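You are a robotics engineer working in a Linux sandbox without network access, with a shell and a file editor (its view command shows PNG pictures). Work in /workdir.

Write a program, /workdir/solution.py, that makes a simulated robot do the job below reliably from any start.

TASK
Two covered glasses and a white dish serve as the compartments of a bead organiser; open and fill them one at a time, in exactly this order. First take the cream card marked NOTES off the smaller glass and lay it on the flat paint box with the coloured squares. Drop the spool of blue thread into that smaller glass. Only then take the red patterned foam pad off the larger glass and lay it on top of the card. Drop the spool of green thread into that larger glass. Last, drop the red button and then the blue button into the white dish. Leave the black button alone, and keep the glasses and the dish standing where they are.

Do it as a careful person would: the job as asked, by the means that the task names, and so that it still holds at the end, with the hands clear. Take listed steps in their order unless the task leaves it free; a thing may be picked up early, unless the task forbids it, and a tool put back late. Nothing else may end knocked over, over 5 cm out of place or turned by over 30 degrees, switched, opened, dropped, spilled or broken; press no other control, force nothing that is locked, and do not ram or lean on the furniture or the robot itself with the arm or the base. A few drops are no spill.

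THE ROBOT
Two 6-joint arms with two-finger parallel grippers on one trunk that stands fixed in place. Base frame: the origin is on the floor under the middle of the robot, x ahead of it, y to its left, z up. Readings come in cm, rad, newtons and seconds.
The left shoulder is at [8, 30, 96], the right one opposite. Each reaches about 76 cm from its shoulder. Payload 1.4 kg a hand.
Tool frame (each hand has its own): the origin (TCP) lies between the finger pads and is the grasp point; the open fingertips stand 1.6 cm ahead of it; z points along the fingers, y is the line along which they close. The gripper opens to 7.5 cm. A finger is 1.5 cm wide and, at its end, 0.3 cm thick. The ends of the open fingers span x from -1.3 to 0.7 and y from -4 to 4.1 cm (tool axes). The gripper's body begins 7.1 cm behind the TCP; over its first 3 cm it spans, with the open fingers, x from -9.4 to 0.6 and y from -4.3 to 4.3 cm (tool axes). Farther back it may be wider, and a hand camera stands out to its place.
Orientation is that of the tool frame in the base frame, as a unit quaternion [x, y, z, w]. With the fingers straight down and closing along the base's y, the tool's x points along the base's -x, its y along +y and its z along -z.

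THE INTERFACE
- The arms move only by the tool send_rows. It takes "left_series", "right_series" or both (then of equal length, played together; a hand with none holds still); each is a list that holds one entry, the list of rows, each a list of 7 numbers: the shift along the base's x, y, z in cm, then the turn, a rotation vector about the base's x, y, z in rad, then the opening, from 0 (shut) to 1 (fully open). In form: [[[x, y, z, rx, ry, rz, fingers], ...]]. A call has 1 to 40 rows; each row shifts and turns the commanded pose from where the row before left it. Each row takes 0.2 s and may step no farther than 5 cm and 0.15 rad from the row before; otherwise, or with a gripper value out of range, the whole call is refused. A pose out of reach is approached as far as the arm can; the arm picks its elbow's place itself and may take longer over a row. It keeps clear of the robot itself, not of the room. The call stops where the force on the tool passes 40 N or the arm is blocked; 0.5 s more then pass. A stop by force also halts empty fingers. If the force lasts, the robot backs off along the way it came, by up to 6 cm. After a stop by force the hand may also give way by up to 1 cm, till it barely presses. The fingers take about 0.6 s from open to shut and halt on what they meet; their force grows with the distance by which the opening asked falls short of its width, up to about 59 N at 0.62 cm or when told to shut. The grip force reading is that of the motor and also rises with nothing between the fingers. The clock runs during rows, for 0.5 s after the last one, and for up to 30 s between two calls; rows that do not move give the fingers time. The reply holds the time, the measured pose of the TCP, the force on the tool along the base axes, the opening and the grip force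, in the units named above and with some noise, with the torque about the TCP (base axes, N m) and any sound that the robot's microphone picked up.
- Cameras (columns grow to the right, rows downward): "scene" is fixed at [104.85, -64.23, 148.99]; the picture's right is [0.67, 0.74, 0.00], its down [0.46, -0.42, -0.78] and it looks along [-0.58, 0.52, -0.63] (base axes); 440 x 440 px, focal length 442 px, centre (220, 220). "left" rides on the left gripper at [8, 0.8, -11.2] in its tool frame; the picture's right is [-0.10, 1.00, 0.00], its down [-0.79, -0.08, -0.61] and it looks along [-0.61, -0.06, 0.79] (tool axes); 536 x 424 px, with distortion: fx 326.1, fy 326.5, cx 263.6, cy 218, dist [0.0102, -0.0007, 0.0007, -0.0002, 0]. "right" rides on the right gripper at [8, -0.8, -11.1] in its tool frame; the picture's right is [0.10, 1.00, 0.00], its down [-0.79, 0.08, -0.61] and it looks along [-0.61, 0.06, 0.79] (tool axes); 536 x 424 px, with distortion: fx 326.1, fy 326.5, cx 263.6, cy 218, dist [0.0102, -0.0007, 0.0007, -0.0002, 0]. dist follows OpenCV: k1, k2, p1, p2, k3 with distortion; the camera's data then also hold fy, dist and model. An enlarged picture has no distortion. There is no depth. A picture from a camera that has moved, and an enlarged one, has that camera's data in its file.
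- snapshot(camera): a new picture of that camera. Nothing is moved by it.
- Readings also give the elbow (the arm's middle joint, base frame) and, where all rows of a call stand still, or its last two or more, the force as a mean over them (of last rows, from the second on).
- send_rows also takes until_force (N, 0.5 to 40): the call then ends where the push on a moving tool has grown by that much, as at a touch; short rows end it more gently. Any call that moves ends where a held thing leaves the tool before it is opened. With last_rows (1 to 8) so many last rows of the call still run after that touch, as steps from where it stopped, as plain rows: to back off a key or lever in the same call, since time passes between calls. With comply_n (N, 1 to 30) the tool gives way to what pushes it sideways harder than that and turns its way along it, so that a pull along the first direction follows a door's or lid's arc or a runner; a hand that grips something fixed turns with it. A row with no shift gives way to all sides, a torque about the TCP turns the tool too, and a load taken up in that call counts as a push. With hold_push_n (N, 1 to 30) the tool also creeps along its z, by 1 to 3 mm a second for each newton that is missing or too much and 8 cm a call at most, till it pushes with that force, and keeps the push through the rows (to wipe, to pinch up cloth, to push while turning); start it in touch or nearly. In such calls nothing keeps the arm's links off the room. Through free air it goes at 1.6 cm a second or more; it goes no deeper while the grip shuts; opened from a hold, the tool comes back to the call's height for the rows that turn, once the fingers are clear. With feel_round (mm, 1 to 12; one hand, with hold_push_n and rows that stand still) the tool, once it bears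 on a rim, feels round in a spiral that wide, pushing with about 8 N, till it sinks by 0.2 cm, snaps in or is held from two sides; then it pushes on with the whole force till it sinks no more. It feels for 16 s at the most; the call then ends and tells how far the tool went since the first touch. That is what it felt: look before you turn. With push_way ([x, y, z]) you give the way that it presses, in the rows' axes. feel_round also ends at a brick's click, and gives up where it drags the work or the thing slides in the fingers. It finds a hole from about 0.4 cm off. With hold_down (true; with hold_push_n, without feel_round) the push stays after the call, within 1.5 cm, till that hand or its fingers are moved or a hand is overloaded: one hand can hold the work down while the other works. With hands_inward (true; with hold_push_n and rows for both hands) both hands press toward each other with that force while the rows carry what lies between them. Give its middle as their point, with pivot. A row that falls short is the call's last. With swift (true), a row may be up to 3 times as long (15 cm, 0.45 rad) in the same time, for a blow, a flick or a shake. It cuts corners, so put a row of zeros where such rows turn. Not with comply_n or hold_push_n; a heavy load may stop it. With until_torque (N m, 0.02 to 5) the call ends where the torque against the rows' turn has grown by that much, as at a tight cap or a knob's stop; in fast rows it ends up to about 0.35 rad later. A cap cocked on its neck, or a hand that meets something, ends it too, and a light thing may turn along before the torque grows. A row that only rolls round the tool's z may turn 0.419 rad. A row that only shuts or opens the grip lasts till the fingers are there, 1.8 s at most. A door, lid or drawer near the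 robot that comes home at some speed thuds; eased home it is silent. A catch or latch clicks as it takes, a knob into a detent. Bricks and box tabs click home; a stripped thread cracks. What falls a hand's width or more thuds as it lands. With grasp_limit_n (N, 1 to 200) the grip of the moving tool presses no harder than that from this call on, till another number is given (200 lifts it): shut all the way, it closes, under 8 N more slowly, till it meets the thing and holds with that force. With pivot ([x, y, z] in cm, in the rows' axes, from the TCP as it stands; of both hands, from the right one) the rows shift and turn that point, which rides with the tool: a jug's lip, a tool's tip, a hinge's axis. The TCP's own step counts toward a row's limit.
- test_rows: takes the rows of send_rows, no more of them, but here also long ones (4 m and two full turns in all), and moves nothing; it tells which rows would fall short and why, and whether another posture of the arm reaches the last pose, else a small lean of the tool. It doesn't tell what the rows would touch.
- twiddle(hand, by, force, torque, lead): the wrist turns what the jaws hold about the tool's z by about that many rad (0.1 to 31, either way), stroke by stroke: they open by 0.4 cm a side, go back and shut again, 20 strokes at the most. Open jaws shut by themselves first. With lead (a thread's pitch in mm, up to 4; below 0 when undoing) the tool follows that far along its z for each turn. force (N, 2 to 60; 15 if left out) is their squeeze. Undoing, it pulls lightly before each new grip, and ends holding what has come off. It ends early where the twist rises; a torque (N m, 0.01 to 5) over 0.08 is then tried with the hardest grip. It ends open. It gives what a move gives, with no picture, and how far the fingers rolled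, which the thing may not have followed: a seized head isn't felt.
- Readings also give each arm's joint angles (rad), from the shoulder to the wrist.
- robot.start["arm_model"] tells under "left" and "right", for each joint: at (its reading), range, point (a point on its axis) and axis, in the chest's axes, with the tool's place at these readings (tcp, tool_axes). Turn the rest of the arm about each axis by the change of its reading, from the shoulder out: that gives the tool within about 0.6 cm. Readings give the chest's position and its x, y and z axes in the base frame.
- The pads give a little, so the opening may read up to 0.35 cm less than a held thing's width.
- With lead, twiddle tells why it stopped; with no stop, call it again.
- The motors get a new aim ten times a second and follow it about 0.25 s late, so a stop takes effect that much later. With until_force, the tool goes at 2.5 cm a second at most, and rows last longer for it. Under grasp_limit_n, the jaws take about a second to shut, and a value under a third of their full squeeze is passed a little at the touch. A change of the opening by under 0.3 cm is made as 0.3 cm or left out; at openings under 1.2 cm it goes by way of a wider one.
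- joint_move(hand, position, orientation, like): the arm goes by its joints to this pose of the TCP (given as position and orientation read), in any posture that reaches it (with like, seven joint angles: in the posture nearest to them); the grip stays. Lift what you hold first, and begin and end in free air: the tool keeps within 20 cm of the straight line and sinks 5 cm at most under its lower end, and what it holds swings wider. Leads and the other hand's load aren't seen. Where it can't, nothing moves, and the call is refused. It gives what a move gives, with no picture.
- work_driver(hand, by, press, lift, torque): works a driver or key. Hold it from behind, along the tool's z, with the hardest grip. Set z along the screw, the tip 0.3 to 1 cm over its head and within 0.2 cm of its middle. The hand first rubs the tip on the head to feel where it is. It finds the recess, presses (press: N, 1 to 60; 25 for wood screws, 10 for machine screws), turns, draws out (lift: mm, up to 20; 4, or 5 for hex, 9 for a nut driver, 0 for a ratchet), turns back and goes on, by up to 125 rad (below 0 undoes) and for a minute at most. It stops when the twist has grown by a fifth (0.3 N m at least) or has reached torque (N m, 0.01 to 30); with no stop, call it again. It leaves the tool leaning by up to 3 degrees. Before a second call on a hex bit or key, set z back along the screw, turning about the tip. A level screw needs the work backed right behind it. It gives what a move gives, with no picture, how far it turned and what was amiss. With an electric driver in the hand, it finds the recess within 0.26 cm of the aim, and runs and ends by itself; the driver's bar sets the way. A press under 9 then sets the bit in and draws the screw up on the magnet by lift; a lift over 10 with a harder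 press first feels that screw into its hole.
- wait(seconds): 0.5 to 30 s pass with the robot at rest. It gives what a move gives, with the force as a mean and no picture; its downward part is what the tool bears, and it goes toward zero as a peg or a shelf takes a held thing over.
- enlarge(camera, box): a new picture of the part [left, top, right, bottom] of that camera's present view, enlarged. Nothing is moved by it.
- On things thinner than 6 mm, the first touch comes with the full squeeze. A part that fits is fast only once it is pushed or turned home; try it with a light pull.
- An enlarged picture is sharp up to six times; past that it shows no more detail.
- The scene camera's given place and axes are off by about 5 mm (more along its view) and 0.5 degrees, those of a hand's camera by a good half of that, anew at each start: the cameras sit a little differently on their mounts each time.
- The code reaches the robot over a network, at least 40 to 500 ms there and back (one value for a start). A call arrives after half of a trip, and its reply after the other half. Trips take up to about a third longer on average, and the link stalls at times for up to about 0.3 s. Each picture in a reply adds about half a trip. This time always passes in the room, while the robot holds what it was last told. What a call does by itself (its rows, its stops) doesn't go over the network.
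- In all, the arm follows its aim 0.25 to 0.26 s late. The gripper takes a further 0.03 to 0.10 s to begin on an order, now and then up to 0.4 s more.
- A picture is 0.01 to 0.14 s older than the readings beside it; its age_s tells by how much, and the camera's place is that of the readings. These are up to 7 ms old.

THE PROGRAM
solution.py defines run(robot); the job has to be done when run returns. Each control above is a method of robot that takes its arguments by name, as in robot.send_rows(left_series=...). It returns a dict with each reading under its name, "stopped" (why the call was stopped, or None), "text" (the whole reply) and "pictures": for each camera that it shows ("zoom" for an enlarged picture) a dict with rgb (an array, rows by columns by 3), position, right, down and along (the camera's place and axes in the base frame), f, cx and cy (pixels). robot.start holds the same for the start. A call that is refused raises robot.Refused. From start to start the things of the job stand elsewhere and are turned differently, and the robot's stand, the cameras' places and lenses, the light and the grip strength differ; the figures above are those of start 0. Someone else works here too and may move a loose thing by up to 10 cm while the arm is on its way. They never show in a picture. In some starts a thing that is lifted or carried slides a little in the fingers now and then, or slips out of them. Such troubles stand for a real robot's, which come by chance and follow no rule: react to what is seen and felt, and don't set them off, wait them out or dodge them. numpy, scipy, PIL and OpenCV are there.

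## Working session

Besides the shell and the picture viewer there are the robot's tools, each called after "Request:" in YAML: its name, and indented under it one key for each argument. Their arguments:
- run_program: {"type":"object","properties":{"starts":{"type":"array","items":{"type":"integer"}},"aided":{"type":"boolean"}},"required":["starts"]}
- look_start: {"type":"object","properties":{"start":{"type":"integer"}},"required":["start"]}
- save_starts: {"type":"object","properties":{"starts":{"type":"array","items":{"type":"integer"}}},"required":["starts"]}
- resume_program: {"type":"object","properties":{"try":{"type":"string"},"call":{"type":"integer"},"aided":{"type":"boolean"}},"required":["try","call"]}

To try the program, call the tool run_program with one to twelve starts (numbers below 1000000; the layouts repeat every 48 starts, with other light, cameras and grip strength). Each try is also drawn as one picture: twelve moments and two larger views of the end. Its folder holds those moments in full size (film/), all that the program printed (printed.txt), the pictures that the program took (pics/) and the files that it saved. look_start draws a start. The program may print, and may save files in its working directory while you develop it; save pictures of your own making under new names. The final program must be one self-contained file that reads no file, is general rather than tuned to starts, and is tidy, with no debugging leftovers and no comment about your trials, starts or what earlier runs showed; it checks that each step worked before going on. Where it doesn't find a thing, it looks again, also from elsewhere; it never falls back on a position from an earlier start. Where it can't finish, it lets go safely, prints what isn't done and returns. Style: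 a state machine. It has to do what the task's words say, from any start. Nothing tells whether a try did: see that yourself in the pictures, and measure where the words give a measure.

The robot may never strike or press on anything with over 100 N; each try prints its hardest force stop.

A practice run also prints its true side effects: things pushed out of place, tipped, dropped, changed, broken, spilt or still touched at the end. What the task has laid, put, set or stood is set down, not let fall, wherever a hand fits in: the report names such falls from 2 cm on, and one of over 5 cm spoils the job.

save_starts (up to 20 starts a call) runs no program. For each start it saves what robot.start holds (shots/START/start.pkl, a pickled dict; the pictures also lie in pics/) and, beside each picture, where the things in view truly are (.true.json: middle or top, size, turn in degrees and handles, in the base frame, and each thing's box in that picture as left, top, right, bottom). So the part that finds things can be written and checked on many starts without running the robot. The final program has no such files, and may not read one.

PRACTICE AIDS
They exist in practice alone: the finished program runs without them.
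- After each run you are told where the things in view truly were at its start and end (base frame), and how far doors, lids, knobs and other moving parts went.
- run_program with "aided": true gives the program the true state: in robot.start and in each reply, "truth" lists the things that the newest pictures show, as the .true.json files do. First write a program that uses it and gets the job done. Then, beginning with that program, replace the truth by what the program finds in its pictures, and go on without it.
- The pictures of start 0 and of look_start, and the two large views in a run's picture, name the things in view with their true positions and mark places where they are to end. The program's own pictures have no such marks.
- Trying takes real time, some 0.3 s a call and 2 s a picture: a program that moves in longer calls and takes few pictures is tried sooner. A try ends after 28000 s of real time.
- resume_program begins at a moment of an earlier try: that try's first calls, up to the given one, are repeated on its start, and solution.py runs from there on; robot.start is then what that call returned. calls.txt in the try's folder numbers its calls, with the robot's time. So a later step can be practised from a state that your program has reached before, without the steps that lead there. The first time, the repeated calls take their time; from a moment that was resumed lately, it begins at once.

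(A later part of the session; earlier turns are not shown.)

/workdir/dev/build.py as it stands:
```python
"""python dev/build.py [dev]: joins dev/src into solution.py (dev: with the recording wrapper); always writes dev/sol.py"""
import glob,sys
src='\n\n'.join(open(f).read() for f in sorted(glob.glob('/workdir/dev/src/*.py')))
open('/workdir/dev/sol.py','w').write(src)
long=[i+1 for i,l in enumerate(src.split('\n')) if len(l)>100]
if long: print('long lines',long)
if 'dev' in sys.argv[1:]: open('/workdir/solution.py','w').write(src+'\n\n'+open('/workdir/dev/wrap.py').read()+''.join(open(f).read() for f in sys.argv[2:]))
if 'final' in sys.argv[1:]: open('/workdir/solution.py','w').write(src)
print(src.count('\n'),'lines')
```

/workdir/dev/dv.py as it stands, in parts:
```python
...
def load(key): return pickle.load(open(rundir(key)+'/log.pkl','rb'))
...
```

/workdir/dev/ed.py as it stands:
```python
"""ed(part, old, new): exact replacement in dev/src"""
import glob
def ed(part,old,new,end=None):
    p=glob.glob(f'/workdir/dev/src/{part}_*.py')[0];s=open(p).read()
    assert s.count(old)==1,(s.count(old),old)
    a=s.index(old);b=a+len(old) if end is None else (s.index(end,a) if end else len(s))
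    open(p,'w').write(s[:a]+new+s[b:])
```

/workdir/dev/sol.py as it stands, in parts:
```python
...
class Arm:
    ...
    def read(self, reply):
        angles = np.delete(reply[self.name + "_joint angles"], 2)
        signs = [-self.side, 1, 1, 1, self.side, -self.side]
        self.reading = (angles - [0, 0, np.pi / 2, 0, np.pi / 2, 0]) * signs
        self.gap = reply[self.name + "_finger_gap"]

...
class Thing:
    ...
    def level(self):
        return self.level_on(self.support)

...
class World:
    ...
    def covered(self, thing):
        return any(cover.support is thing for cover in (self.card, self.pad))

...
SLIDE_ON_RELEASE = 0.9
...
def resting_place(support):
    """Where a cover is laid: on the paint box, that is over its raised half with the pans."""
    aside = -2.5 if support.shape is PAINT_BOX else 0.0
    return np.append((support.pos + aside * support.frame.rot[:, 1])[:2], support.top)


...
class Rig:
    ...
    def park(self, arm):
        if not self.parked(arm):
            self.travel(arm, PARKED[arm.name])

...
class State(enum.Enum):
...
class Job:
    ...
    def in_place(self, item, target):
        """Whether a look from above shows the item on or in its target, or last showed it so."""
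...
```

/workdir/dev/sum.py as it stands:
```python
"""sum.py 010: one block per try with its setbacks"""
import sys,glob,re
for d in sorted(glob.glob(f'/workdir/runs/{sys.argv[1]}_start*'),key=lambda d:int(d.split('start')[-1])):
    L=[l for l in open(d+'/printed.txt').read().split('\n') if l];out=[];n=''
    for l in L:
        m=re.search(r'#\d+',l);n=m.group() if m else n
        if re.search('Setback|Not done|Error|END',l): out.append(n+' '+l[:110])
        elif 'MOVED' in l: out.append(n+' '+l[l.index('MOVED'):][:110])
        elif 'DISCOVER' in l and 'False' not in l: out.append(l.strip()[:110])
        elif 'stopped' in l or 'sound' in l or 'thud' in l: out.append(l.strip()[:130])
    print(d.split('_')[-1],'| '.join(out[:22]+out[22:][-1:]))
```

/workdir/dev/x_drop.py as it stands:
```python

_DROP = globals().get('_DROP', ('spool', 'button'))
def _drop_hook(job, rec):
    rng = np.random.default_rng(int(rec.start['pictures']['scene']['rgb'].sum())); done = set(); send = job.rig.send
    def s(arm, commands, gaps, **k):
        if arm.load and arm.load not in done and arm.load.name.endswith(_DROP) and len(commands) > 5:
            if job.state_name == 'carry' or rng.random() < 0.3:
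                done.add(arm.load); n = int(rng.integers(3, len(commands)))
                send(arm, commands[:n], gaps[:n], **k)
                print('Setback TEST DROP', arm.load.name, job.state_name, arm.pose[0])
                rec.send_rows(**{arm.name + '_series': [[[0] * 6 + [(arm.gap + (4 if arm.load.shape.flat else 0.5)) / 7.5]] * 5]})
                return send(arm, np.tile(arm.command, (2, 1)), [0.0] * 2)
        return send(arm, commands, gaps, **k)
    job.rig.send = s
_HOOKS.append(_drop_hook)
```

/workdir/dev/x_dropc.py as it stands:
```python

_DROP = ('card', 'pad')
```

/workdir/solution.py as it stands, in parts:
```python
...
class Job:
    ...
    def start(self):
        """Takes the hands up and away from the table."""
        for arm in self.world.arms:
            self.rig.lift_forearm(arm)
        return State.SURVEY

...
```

```bash
cd /workdir && python - <<'EOF'
import sys; sys.path.insert(0,'dev')
from ed import ed
ed(5,'SLIDE_ON_RELEASE = 0.9\n','')
ed(5,'''    flat = resting_place(support) + aside - level @ (hold[0] + [0, 0, SLIDE_ON_RELEASE])
''','''    slide = 9 * tilt[:, None] ** 2 * level[..., 2]
    flat = resting_place(support) + aside - slide - level @ hold[0]
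''')
ed(5,'''    """Ways to set a cover's far edge down, lower its near edge and slip the finger out."""
''','''    """Ways to set a cover's far edge down, lower its near edge and slip the finger out.

    The steeper the cover stands, the farther it slides on as it is lowered.
    """
''')
EOF
python dev/build.py dev dev/x_dropc.py dev/x_drop.py; cd dev; cat t7.py; (ulimit -v 3000000; timeout 500 python t7.py 1 2 15 20 24 34 36 2>&1 | tail -20;  timeout 200 python t7.py 2 2 15; timeout 200 python t7.py 3 2 15)
```

```text
1803 lines
"""cover plans on the saved layouts: t7.py seed starts"""
from lay import *
seed=int(sys.argv[1]);out=[]
for s in list(map(int,sys.argv[2:])) or range(48):
    if s==29: continue
    w,steps=make(s,np.random.default_rng(seed*100+s) if seed else None);line=[]
    for item,dest in steps[:3]:
        if not(item.frame and dest.frame): line.append('?');continue
        if not item.shape.flat: item.frame=None;continue
        C=choices(w,item,dest);item.tried.append(np.eye(3))
        if not C: line.append('FAIL');item.support=dest;item.put(resting_place(dest),dest.frame.rot);continue
        c,a,P,g,r=C[0];p,R=compose((r.stages[1].pos,r.stages[1].rot),g.hold)
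        line.append('%s%d %.0f/%.0f t%.0f,%.0f'%(a.name[0],len(C),g.cost,r.cost,ang(g.stages[2]),ang(r.stages[1])))
        item.support=dest;item.put(resting_place(dest),R)
    out.append('%2d '%s+' '.join('%-17s'%x for x in line))
for i in range(0,len(out),3): print(' || '.join(out[i:i+3]))
 2 l8 6/7 t24,27     l9 5/5 t12,21     || 15 l7 5/10 t24,27    l11 6/6 t18,16    || 20 l11 6/3 t12,16    l12 7/3 t24,16   
24 r12 6/4 t6,21     r12 5/3 t18,12    || 34 l10 6/6 t24,21    l12 5/3 t12,16    || 36 l12 6/3 t24,16    l12 5/3 t12,16   
 2 l8 6/6 t24,27     l9 5/5 t12,27     || 15 l7 4/10 t18,27    l11 6/6 t18,16   
 2 l9 6/6 t24,27     l10 5/5 t12,21    || 15 l8 4/10 t18,27    l11 6/6 t18,16   
```

Request:
run_program:
  starts: [21,22,23,24]

```text
start 21: the program ran to its end; ended at 357 s after 163 calls; force stops 0; side effects: chipboard journal card was let fall 5 cm into its place; picture: runs/017_start21/film.png
truly, at the start (base frame, cm): chipboard journal card middle [57.7, 13.5, 88.1], turned -98.0 degrees; paint box middle [60.0, -0.1, 80.8], turned -1.0 degrees; thread spool middle [52.2, 22.2, 82.1], turned 148.0 degrees; glass of colour wash middle [57.7, 13.5, 84.0], turned 172.0 degrees; damask foam stamp middle [62.4, -16.0, 89.6], turned -87.0 degrees; thread spool middle [44.9, -41.4, 82.1], turned 10.0 degrees; rinse glass middle [62.4, -16.0, 84.6], turned -87.0 degrees; button middle [51.4, -27.9, 80.2], turned 128.0 degrees; glue dish middle [60.1, -45.2, 81.5], turned 136.0 degrees; button middle [45.3, -15.3, 80.2], turned -88.0 degrees; button middle [64.0, 36.2, 80.2], turned -90.0 degrees; sienna brayer middle [82.5, -14.0, 81.3], turned -89.0 degrees
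truly, at the end (base frame, cm): chipboard journal card middle [61.4, -2.4, 81.6], turned 179.0 degrees; paint box middle [60.0, -0.1, 80.8], turned -1.0 degrees; thread spool middle [58.8, 13.6, 83.3], turned 149.0 degrees; glass of colour wash middle [57.7, 13.5, 84.0], turned 172.0 degrees; damask foam stamp middle [61.7, -3.0, 82.1], turned -91.0 degrees; thread spool middle [62.8, -16.0, 83.3], turned 45.0 degrees; rinse glass middle [62.4, -16.0, 84.6], turned -87.0 degrees; button middle [60.1, -46.2, 81.0], turned 106.0 degrees; glue dish middle [60.1, -45.2, 81.5], turned 136.0 degrees; button middle [60.0, -43.9, 81.0], turned -82.0 degrees; button middle [64.0, 36.2, 80.2], turned -90.0 degrees
truly, parts that move: sienna brayer roller turns from 0 (shut) to 360 (open) degrees: 0 at the start, 0 to 0 on the way, 0 at the end; spare black brayer roller turns from 0 (shut) to 360 (open) degrees: 0 at the start, 0 to 0 on the way, 0 at the end

start 22: the program ran to its end; ended at 594 s after 264 calls; force stops 0; side effects: chipboard journal card was let fall 4 cm into its place; picture: runs/017_start22/film.png
truly, at the start (base frame, cm): chipboard journal card middle [50.0, 44.0, 88.1], turned -160.0 degrees; paint box middle [48.5, 25.0, 80.8], turned -24.0 degrees; thread spool middle [48.0, 52.8, 82.1], turned 35.0 degrees; glass of colour wash middle [50.0, 44.0, 84.0], turned 109.0 degrees; damask foam stamp middle [47.1, 5.8, 89.6], turned -35.0 degrees; thread spool middle [47.9, -5.7, 82.1], turned -118.0 degrees; rinse glass middle [47.1, 5.8, 84.6], turned -35.0 degrees; button middle [43.3, -16.5, 80.2], turned 74.0 degrees; glue dish middle [61.9, -1.8, 81.5], turned -162.0 degrees; button middle [44.8, 13.6, 80.2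], turned -115.0 degrees; button middle [59.0, 61.7, 80.2], turned -90.0 degrees; spare black brayer middle [76.8, -49.0, 81.3], turned -87.0 degrees; bottom tea-dyed page middle [81.0, -28.5, 80.0], its own corners [[66.7, -18.2, 80.0], [67.4, -39.8, 80.1], [95.3, -38.8, 80.0], [94.6, -17.2, 80.0]], 100% lying open; middle tea-dyed page middle [81.3, -28.9, 80.1], its own corners [[67.4, -18.0, 80.0], [67.3, -39.6, 80.1], [95.2, -39.8, 80.0], [95.3, -18.2, 80.1]], 100% lying open; top tea-dyed page middle [81.6, -29.3, 80.1], its own corners [[68.2, -17.8, 80.1], [67.1, -39.4, 80.1], [95.0, -40.8, 80.1], [96.1, -19.2, 80.1]], 100% lying open; sienna brayer middle [77.5, -4.0, 81.3], turned -89.0 degrees
truly, at the end (base frame, cm): chipboard journal card middle [51.3, 24.0, 81.7], turned 137.0 degrees; paint box middle [48.5, 24.9, 80.8], turned -24.0 degrees; thread spool middle [50.2, 44.2, 83.3], turned 17.0 degrees; glass of colour wash middle [50.0, 44.0, 84.0], turned 109.0 degrees; damask foam stamp middle [51.6, 24.2, 82.2], turned -60.0 degrees; thread spool middle [46.9, 6.1, 83.3], turned -118.0 degrees; rinse glass middle [47.1, 5.8, 84.6], turned -35.0 degrees; button middle [62.3, -2.6, 81.0], turned 59.0 degrees; glue dish middle [61.9, -1.8, 81.5], turned -162.0 degrees; button middle [62.3, -2.1, 81.3], turned 107.0 degrees
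truly, parts that move: sienna brayer roller turns from 0 (shut) to 360 (open) degrees: 0 at the start, 0 to 0 on the way, 0 at the end

start 23: the program ran to its end; ended at 158 s after 63 calls; force stops 0; side effects: journal card was dropped, not set down; chipboard journal card was let fall 13 cm into its place; picture: runs/017_start23/film.png
truly, at the start (base frame, cm): chipboard journal card middle [44.5, 31.0, 88.1], turned -95.0 degrees; paint box middle [58.2, 10.0, 80.8], turned -125.0 degrees; thread spool middle [57.3, 32.6, 82.1], turned -72.0 degrees; glass of colour wash middle [44.5, 31.0, 84.0], turned 174.0 degrees; damask foam stamp middle [52.5, -11.4, 89.6], turned -67.0 degrees; thread spool middle [43.7, -11.6, 82.1], turned -110.0 degrees; rinse glass middle [52.5, -11.4, 84.6], turned -67.0 degrees; button middle [42.5, -21.0, 80.2], turned -130.0 degrees; glue dish middle [53.1, -23.8, 81.5], turned -147.0 degrees; button middle [43.1, 11.9, 80.2], turned -173.0 degrees; sienna brayer middle [82.5, -14.0, 81.3], turned -89.0 degrees
truly, at the end (base frame, cm): chipboard journal card middle [43.0, 13.4, 80.4], turned -170.0 degrees; paint box middle [58.2, 10.0, 80.8], turned -125.0 degrees; thread spool middle [57.3, 32.6, 82.1], turned -72.0 degrees; glass of colour wash middle [44.5, 31.0, 84.0], turned 174.0 degrees; damask foam stamp middle [52.5, -11.4, 89.6], turned -67.0 degrees; thread spool middle [43.7, -11.6, 82.1], turned -110.0 degrees; rinse glass middle [52.5, -11.4, 84.6], turned -67.0 degrees; button middle [42.5, -21.0, 80.2], turned -130.0 degrees; glue dish middle [53.1, -23.8, 81.5], turned -147.0 degrees; button middle [42.7, 11.5, 80.2], turned -174.0 degrees

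start 24: the program ran to its end; ended at 153 s after 62 calls; force stops 0; side effects: chipboard journal card was let fall 5 cm into its place; picture: runs/017_start24/film.png
truly, at the start (base frame, cm): chipboard journal card middle [48.7, 27.0, 88.1], turned 161.0 degrees; paint box middle [49.3, 9.3, 80.8], turned 61.0 degrees; thread spool middle [52.0, 42.0, 82.1], turned 85.0 degrees; glass of colour wash middle [48.7, 27.0, 84.0], turned 71.0 degrees; damask foam stamp middle [61.5, -21.9, 89.6], turned 1.0 degrees; thread spool middle [49.2, -26.6, 82.1], turned 72.0 degrees; rinse glass middle [61.5, -21.9, 84.6], turned 1.0 degrees; button middle [58.3, -29.9, 80.2], turned 11.0 degrees; glue dish middle [66.5, -36.8, 81.5], turned 4.0 degrees; button middle [56.7, -8.8, 80.2], turned -129.0 degrees; button middle [64.0, 42.4, 80.2], turned -90.0 degrees; sienna brayer middle [82.5, -24.0, 81.3], turned -89.0 degrees
truly, at the end (base frame, cm): chipboard journal card middle [42.7, 32.9, 80.1], turned -161.0 degrees; paint box middle [49.3, 9.3, 80.8], turned 61.0 degrees; thread spool middle [52.0, 42.0, 82.1], turned 85.0 degrees; glass of colour wash middle [48.7, 27.0, 84.0], turned 71.0 degrees; damask foam stamp middle [61.5, -21.9, 89.6], turned 1.0 degrees; thread spool middle [49.2, -26.6, 82.1], turned 72.0 degrees; rinse glass middle [61.5, -21.9, 84.6], turned 1.0 degrees; button middle [58.3, -29.9, 80.2], turned 11.0 degrees; glue dish middle [66.5, -36.8, 81.5], turned 4.0 degrees; button middle [56.7, -8.8, 80.2], turned -129.0 degrees; button middle [64.0, 42.4, 80.2], turned -90.0 degrees
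truly, parts that move: sienna brayer roller turns from 0 (shut) to 360 (open) degrees: 0 at the start, 0 to 0 on the way, 0 at the end
```

```bash
cd /workdir; python dev/sum.py 017 | sed 's/#[0-9]* Setback in [A-Z]*: the load slipped out of the fingers| //g; s/array//g; s/Setback //g' | cut -c1-1100
```

```text
start21 #45 TEST DROP card carry [51.85 -1.7  90.31]| #50 DISCOVER card (([61.29, -2.06, 81.6 ]), 'Shape', 'paint box')| #79 TEST DROP foam pad grasp [ 57.56 -19.72  92.93]| #94 MOVED foam pad [ 1.07 -0.78 -0.  ]| #134 DISCOVER blue button (([ 45.26, -15.11,  80.  ]), 'Shape', None)| #162 END t=357 calls 164 cpu 32
start22 #50 TEST DROP card carry [41.49 28.11 91.51]| #55 DISCOVER card (([50.61, 23.82, 81.6 ]), 'Shape', 'paint box')| #62 MOVED blue spool [ 8.6  -2.82  0.02]| #62 in GRASP: the blue spool has moved| #90 TEST DROP foam pad grasp [46.3  11.32 96.5 ]| #98 DISCOVER foam pad (([46.91,  3.83, 89.2 ]), 'Shape', 'larger glass')| #213 in LOCATE: the red button cannot be found| #238 in LOCATE: the red button cannot be found| #263 in LOCATE: the red button cannot be found| #263 Not done: the red button to the white dish| #263 END t=594 calls 265 cpu 60
start23 #51 TEST DROP card carry [49.15 14.01 95.75]| #56 DISCOVER card (([42.95, 13.36, 80.  ]), 'Shape', None)| #56 in PLAN: neither hand has a way to move the card| #59 in PLAN: neither hand has a way to move the card| #62 in PLAN: neither hand has a way to move the card| #63 Not done: the card to the paint box| #63 Not done: the blue spool to the smaller glass| #63 Not done: the foam pad to the card| #63 Not done: the green spool to the larger glass| #63 Not done: the red button to the white dish| #63 Not done: the blue button to the white dish| #63 END t=158 calls 64 cpu 14
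start24 #47 TEST DROP card grasp [52.71 22.46 91.74]| #55 DISCOVER card (([43.14, 33.02, 80.  ]), 'Shape', None)| #55 in PLAN: neither hand has a way to move the card| #58 in PLAN: neither hand has a way to move the card| #61 in PLAN: neither hand has a way to move the card| #62 Not done: the card to the paint box| #62 Not done: the blue spool to the smaller glass| #62 Not done: the foam pad to the card| #62 Not done: the green spool to the larger glass| #62 Not done: the red button to the white dish| #62 Not done: the blue button to the white dish| #62 END t=153 calls 63 cpu 17
```

```bash
cd /workdir && sed -n '217,222p' runs/016_start2/calls.txt | cut -c1-200; python - <<'EOF'
import pickle
log=pickle.load(open('/workdir/runs/016_start2/log.pkl','rb'))
rows=log[219][1]['left_series']
open('/workdir/solution.py','w').write(f'''
ROWS={rows}
def run(robot):
    print(robot.start['left_finger_gap'], robot.start['left_finger_force'])
    robot.enlarge(camera='left', box=[200,130,330,260])
    for i in range(8):
        r=robot.wait(seconds=0.7); print(r['t'], r['left_finger_gap'], r['left_finger_force'])
    robot.enlarge(camera='left', box=[200,130,330,260])
    r=robot.send_rows(left_series=ROWS); print(r['t'], r['left_finger_gap'], r['stopped'])
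    robot.enlarge(camera='left', box=[200,130,330,260])
''')
EOF
```

```text
217 564.5 s send_rows
218 565.8 s send_rows
219 568.4 s send_rows
220 571.9 s send_rows
221 572.2 s snapshot
222 579.3 s send_rows
```

Request:
resume_program:
  try: "016_start2"
  call: 218

```text
start 2: the program ran to its end; ended at 582 s after 12 calls; force stops 0; side effects: none; picture: runs/018_start2/film.png
truly, at the start (base frame, cm): chipboard journal card middle [41.1, 18.7, 88.1], turned 60.0 degrees; paint box middle [43.4, 4.4, 80.8], turned -1.0 degrees; thread spool middle [55.6, 18.8, 82.1], turned -159.0 degrees; glass of colour wash middle [41.1, 18.7, 84.0], turned -30.0 degrees; damask foam stamp middle [35.3, -11.1, 89.6], turned -151.0 degrees; thread spool middle [38.4, -24.2, 82.1], turned 58.0 degrees; rinse glass middle [35.3, -11.1, 84.6], turned -151.0 degrees; button middle [37.2, -36.6, 80.2], turned -106.0 degrees; glue dish middle [54.4, -28.7, 81.5], turned -86.0 degrees; button middle [36.0, -4.1, 80.2], turned -90.0 degrees; button middle [54.0, 38.9, 80.2], turned -90.0 degrees; bottom tea-dyed page middle [76.0, -28.5, 80.0], its own corners [[61.7, -18.2, 80.0], [62.4, -39.8, 80.1], [90.3, -38.8, 80.0], [89.6, -17.2, 80.0]], 100% lying open; middle tea-dyed page middle [76.3, -28.9, 80.1], its own corners [[62.4, -18.0, 80.0], [62.3, -39.6, 80.1], [90.2, -39.8, 80.0], [90.3, -18.2, 80.1]], 100% lying open; top tea-dyed page middle [76.6, -29.3, 80.1], its own corners [[63.2, -17.8, 80.1], [62.1, -39.4, 80.1], [90.0, -40.8, 80.1], [91.1, -19.2, 80.1]], 100% lying open; sienna brayer middle [72.5, -4.0, 81.3], turned -89.0 degrees
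truly, at the end (base frame, cm): chipboard journal card middle [45.0, -0.8, 81.7], turned -32.0 degrees; paint box middle [43.4, 4.4, 80.8], turned -1.0 degrees; thread spool middle [41.1, 18.5, 83.3], turned -146.0 degrees; glass of colour wash middle [41.1, 18.7, 84.0], turned -30.0 degrees; damask foam stamp middle [44.6, -0.7, 82.2], turned -125.0 degrees; rinse glass middle [35.3, -11.1, 84.6], turned -151.0 degrees; button middle [54.5, -29.6, 81.0], turned -23.0 degrees; glue dish middle [54.4, -28.7, 81.5], turned -87.0 degrees; button middle [39.0, -6.8, 80.2], turned -143.0 degrees; sienna brayer middle [72.5, -4.0, 81.3], turned -89.0 degrees
truly, parts that move: spare black brayer roller turns from 0 (shut) to 360 (open) degrees: 0 at the start, 0 to 0 on the way, 0 at the end; sienna brayer roller turns from 0 (shut) to 360 (open) degrees: 0 at the start, 0 to 0 on the way, 0 at the end
2.04 23.6
567.9 2.04 23.1
569.4 2.04 23.1
571.0 2.04 22.9
572.5 2.04 23.3
574.1 2.04 22.9
575.6 2.04 23.5
577.2 2.04 22.9
578.7 2.04 22.6
581.5 0.04 stopped in row 7 (left hand): the held thing left the tool; the commanded pose is now the measured one
```

```bash
cd /workdir && python - <<'EOF'
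import pickle,numpy as np
log=pickle.load(open('/workdir/runs/016_start2/log.pkl','rb'))
rows=np.array(log[219][1]['left_series'][0]);print(rows[:9].round(2))
open('/workdir/solution.py','w').write(f'''
ROWS={(rows[:12]/4).tolist()}
def run(robot):
    for row in ROWS:
        r=robot.send_rows(left_series=[[row]*4]); print(r['t'], r['left_position'], r['left_finger_gap'], r['left_finger_force'], r['stopped'])
        robot.enlarge(camera='left', box=[200,130,330,260])
        if r['stopped']: break
''')
EOF
```

```text
[[ 0.37  0.42  0.81  0.   -0.02  0.    0.  ]
 [ 0.23  0.34  1.66 -0.   -0.03  0.    0.  ]
 [ 0.1   0.72  2.29 -0.   -0.04  0.    0.  ]
 [-0.02  0.82  2.26 -0.   -0.04  0.    0.  ]
 [-0.13  0.91  2.22 -0.   -0.04  0.    0.  ]
 [-0.25  1.    2.17 -0.   -0.04  0.    0.  ]
 [-0.37  1.09  2.11 -0.   -0.04  0.    0.  ]
 [-0.16 -0.99  2.2  -0.05  0.02  0.03  0.  ]
 [ 0.12 -0.85  2.24 -0.05  0.01  0.04  0.  ]]
```

Request:
resume_program:
  try: "016_start2"
  call: 218

```text
start 2: the program ran to its end; ended at 592 s after 24 calls; force stops 0; side effects: button blue is still touched; picture: runs/019_start2/film.png
truly, at the start (base frame, cm): chipboard journal card middle [41.1, 18.7, 88.1], turned 60.0 degrees; paint box middle [43.4, 4.4, 80.8], turned -1.0 degrees; thread spool middle [55.6, 18.8, 82.1], turned -159.0 degrees; glass of colour wash middle [41.1, 18.7, 84.0], turned -30.0 degrees; damask foam stamp middle [35.3, -11.1, 89.6], turned -151.0 degrees; thread spool middle [38.4, -24.2, 82.1], turned 58.0 degrees; rinse glass middle [35.3, -11.1, 84.6], turned -151.0 degrees; button middle [37.2, -36.6, 80.2], turned -106.0 degrees; glue dish middle [54.4, -28.7, 81.5], turned -86.0 degrees; button middle [36.0, -4.1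, 80.2], turned -90.0 degrees; button middle [54.0, 38.9, 80.2], turned -90.0 degrees; bottom tea-dyed page middle [76.0, -28.5, 80.0], its own corners [[61.7, -18.2, 80.0], [62.4, -39.8, 80.1], [90.3, -38.8, 80.0], [89.6, -17.2, 80.0]], 100% lying open; middle tea-dyed page middle [76.3, -28.9, 80.1], its own corners [[62.4, -18.0, 80.0], [62.3, -39.6, 80.1], [90.2, -39.8, 80.0], [90.3, -18.2, 80.1]], 100% lying open; top tea-dyed page middle [76.6, -29.3, 80.1], its own corners [[63.2, -17.8, 80.1], [62.1, -39.4, 80.1], [90.0, -40.8, 80.1], [91.1, -19.2, 80.1]], 100% lying open; sienna brayer middle [72.5, -4.0, 81.3], turned -89.0 degrees
truly, at the end (base frame, cm): chipboard journal card middle [45.0, -0.8, 81.7], turned -32.0 degrees; paint box middle [43.4, 4.4, 80.8], turned -1.0 degrees; thread spool middle [41.1, 18.5, 83.3], turned -146.0 degrees; glass of colour wash middle [41.1, 18.7, 84.0], turned -30.0 degrees; damask foam stamp middle [44.6, -0.7, 82.2], turned -125.0 degrees; rinse glass middle [35.3, -11.1, 84.6], turned -151.0 degrees; button middle [54.5, -29.6, 81.0], turned -23.0 degrees; glue dish middle [54.4, -28.7, 81.5], turned -87.0 degrees; button middle [36.5, -3.3, 108.3], turned -67.0 degrees; sienna brayer middle [72.5, -4.0, 81.3], turned -89.0 degrees
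truly, parts that move: sienna brayer roller turns from 0 (shut) to 360 (open) degrees: 0 at the start, 0 to 0 on the way, 0 at the end
567.5 [36.07, -3.93, 86.63] 2.04 23.2 None
569.6 [36.17, -3.44, 88.07] 2.04 23.1 None
571.8 [36.29, -2.73, 90.3] 2.04 22.7 None
574.0 [36.42, -2.06, 92.73] 2.04 22.8 None
576.2 [36.39, -1.05, 94.84] 2.04 22.9 None
578.4 [36.3, -0.29, 97.3] 2.04 23.1 None
580.6 [35.86, 0.85, 99.16] 2.04 23.2 None
582.8 [35.88, 0.27, 101.24] 2.04 23.3 None
585.0 [36.17, -0.6, 103.65] 2.04 22.8 None
587.2 [36.2, -1.49, 105.83] 2.04 23.4 None
589.4 [36.02, -2.01, 108.15] 2.04 23.1 None
591.6 [35.93, -2.67, 110.59] 2.04 23.4 None
```

```bash
cd /workdir && ls runs/019_start2/pics | head -30 | tr '\n' ' '; python - <<'EOF'
import cv2,glob,numpy as np
f=sorted(glob.glob('/workdir/runs/019_start2/pics/*zoom*.png'))[-12:]
cv2.imwrite('/workdir/pics/a.png',np.hstack([cv2.resize(np.clip(cv2.imread(x)*1.8,0,255).astype('u1'),(330,330)) for x in (f[0],f[5],f[-1])]))
EOF
```

```text
262_zoom.json 262_zoom.png 264_zoom.json 264_zoom.png 266_zoom.json 266_zoom.png 268_zoom.json 268_zoom.png 270_zoom.json 270_zoom.png 272_zoom.json 272_zoom.png 274_zoom.json 274_zoom.png 276_zoom.json 276_zoom.png 278_zoom.json 278_zoom.png 280_zoom.json 280_zoom.png 282_zoom.json 282_zoom.png 284_zoom.json 284_zoom.png 
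```

View /workdir/pics/a.png

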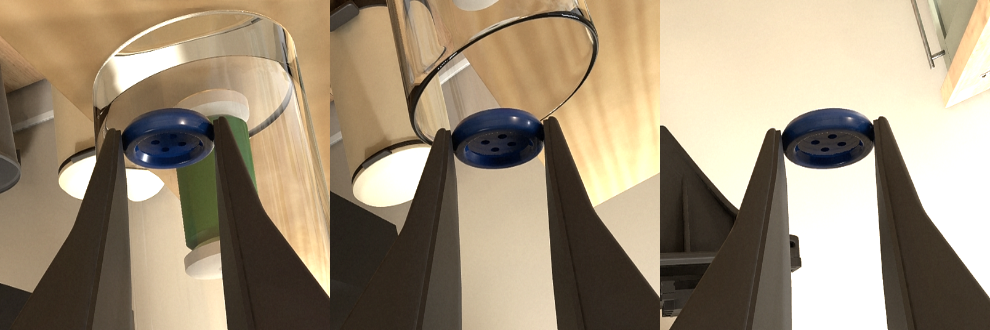

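```bash
cd /workdir && python - <<'EOF'
import sys; sys.path.insert(0,'dev')
from ed import ed
ed(7,'''        """Whether a look from above shows the item on or in its target, or last showed it so."""
        if self.world.covered(item):
            return item.support is target
''','''        """Whether a look from above shows the item on or in its target."""
''')
ed(7,'''                    item.frame = item.support = None
''','''                    item.frame, item.support = None, target
''')
ed(7,'''        """Checks that every step still holds, and takes up again what does not."""
        self.steps = [step for step in self.task if not self.in_place(*step)]
''','''        """Takes up again any step that no longer holds; a buried thing counts as last seen."""
        buried = (self.world.card, self.world.buttons["red"])
        self.steps = [(item, target) for item, target in self.task if not (
            item.support is target if item in buried else self.in_place(item, target))]
''')
ed(7,'''                state = State.RECOVER

''','''                state = State.RECOVER
            except Exception as fault:
                print(f"Fault in {state.name}: {fault!r}")
                state = State.DONE if state is State.FINISH else State.FINISH

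''')
ed(7,'''        """Puts a load back where it was taken, clears the hands and reports what is left."""
        arm, rig = self.arm, self.rig
''','''        """Reports what is left, puts a load back where it was taken and clears the hands."""
        arm, rig = self.arm, self.rig
        for item, target in self.steps:
            print(f"Not done: the {item.name} to the {target.name}")
''')
ed(7,'''                rig.park(each)
        for item, target in self.steps:
            print(f"Not done: the {item.name} to the {target.name}")
''','''                rig.park(each)
''')
EOF
sed -i "s/'Setback|Not done|Error|END'/'Setback|Not done|Error|Fault|END'/" dev/sum.py
python dev/build.py dev; python - <<'EOF'
import ast,re,collections
src=open('/workdir/dev/sol.py').read();t=ast.parse(src)
names=set()
for n in ast.walk(t):
    if isinstance(n,(ast.FunctionDef,ast.ClassDef)): names.add(n.name)
    if isinstance(n,ast.Attribute) and isinstance(n.ctx,ast.Store): names.add(n.attr)
    if isinstance(n,ast.alias): names.add(n.asname or n.name)
for n in t.body:
    if isinstance(n,ast.Assign):
        for x in ast.walk(n):
            if isinstance(x,ast.Name) and isinstance(x.ctx,ast.Store): names.add(x.id)
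loads={n.id for n in ast.walk(t) if isinstance(n,ast.Name) and isinstance(n.ctx,ast.Load)}|{n.attr for n in ast.walk(t) if isinstance(n,ast.Attribute) and isinstance(n.ctx,ast.Load)}
print('unused',names-loads)
for f in ast.walk(t):
    if isinstance(f,ast.FunctionDef):
        st={n.id for n in ast.walk(f) if isinstance(n,ast.Name) and isinstance(n.ctx,ast.Store)}|{a.arg for a in f.args.args}
        ld={n.id for n in ast.walk(f) if isinstance(n,ast.Name) and isinstance(n.ctx,ast.Load)}
        if st-ld-{'_','self'}: print(f.name,st-ld-{'_','self'})
EOF
```

```text
1806 lines
unused {'grasp', 'locate', 'verify', 'survey', 'plan', 'review', 'finish', 'release', 'carry', 'approach', 'recover'}
```

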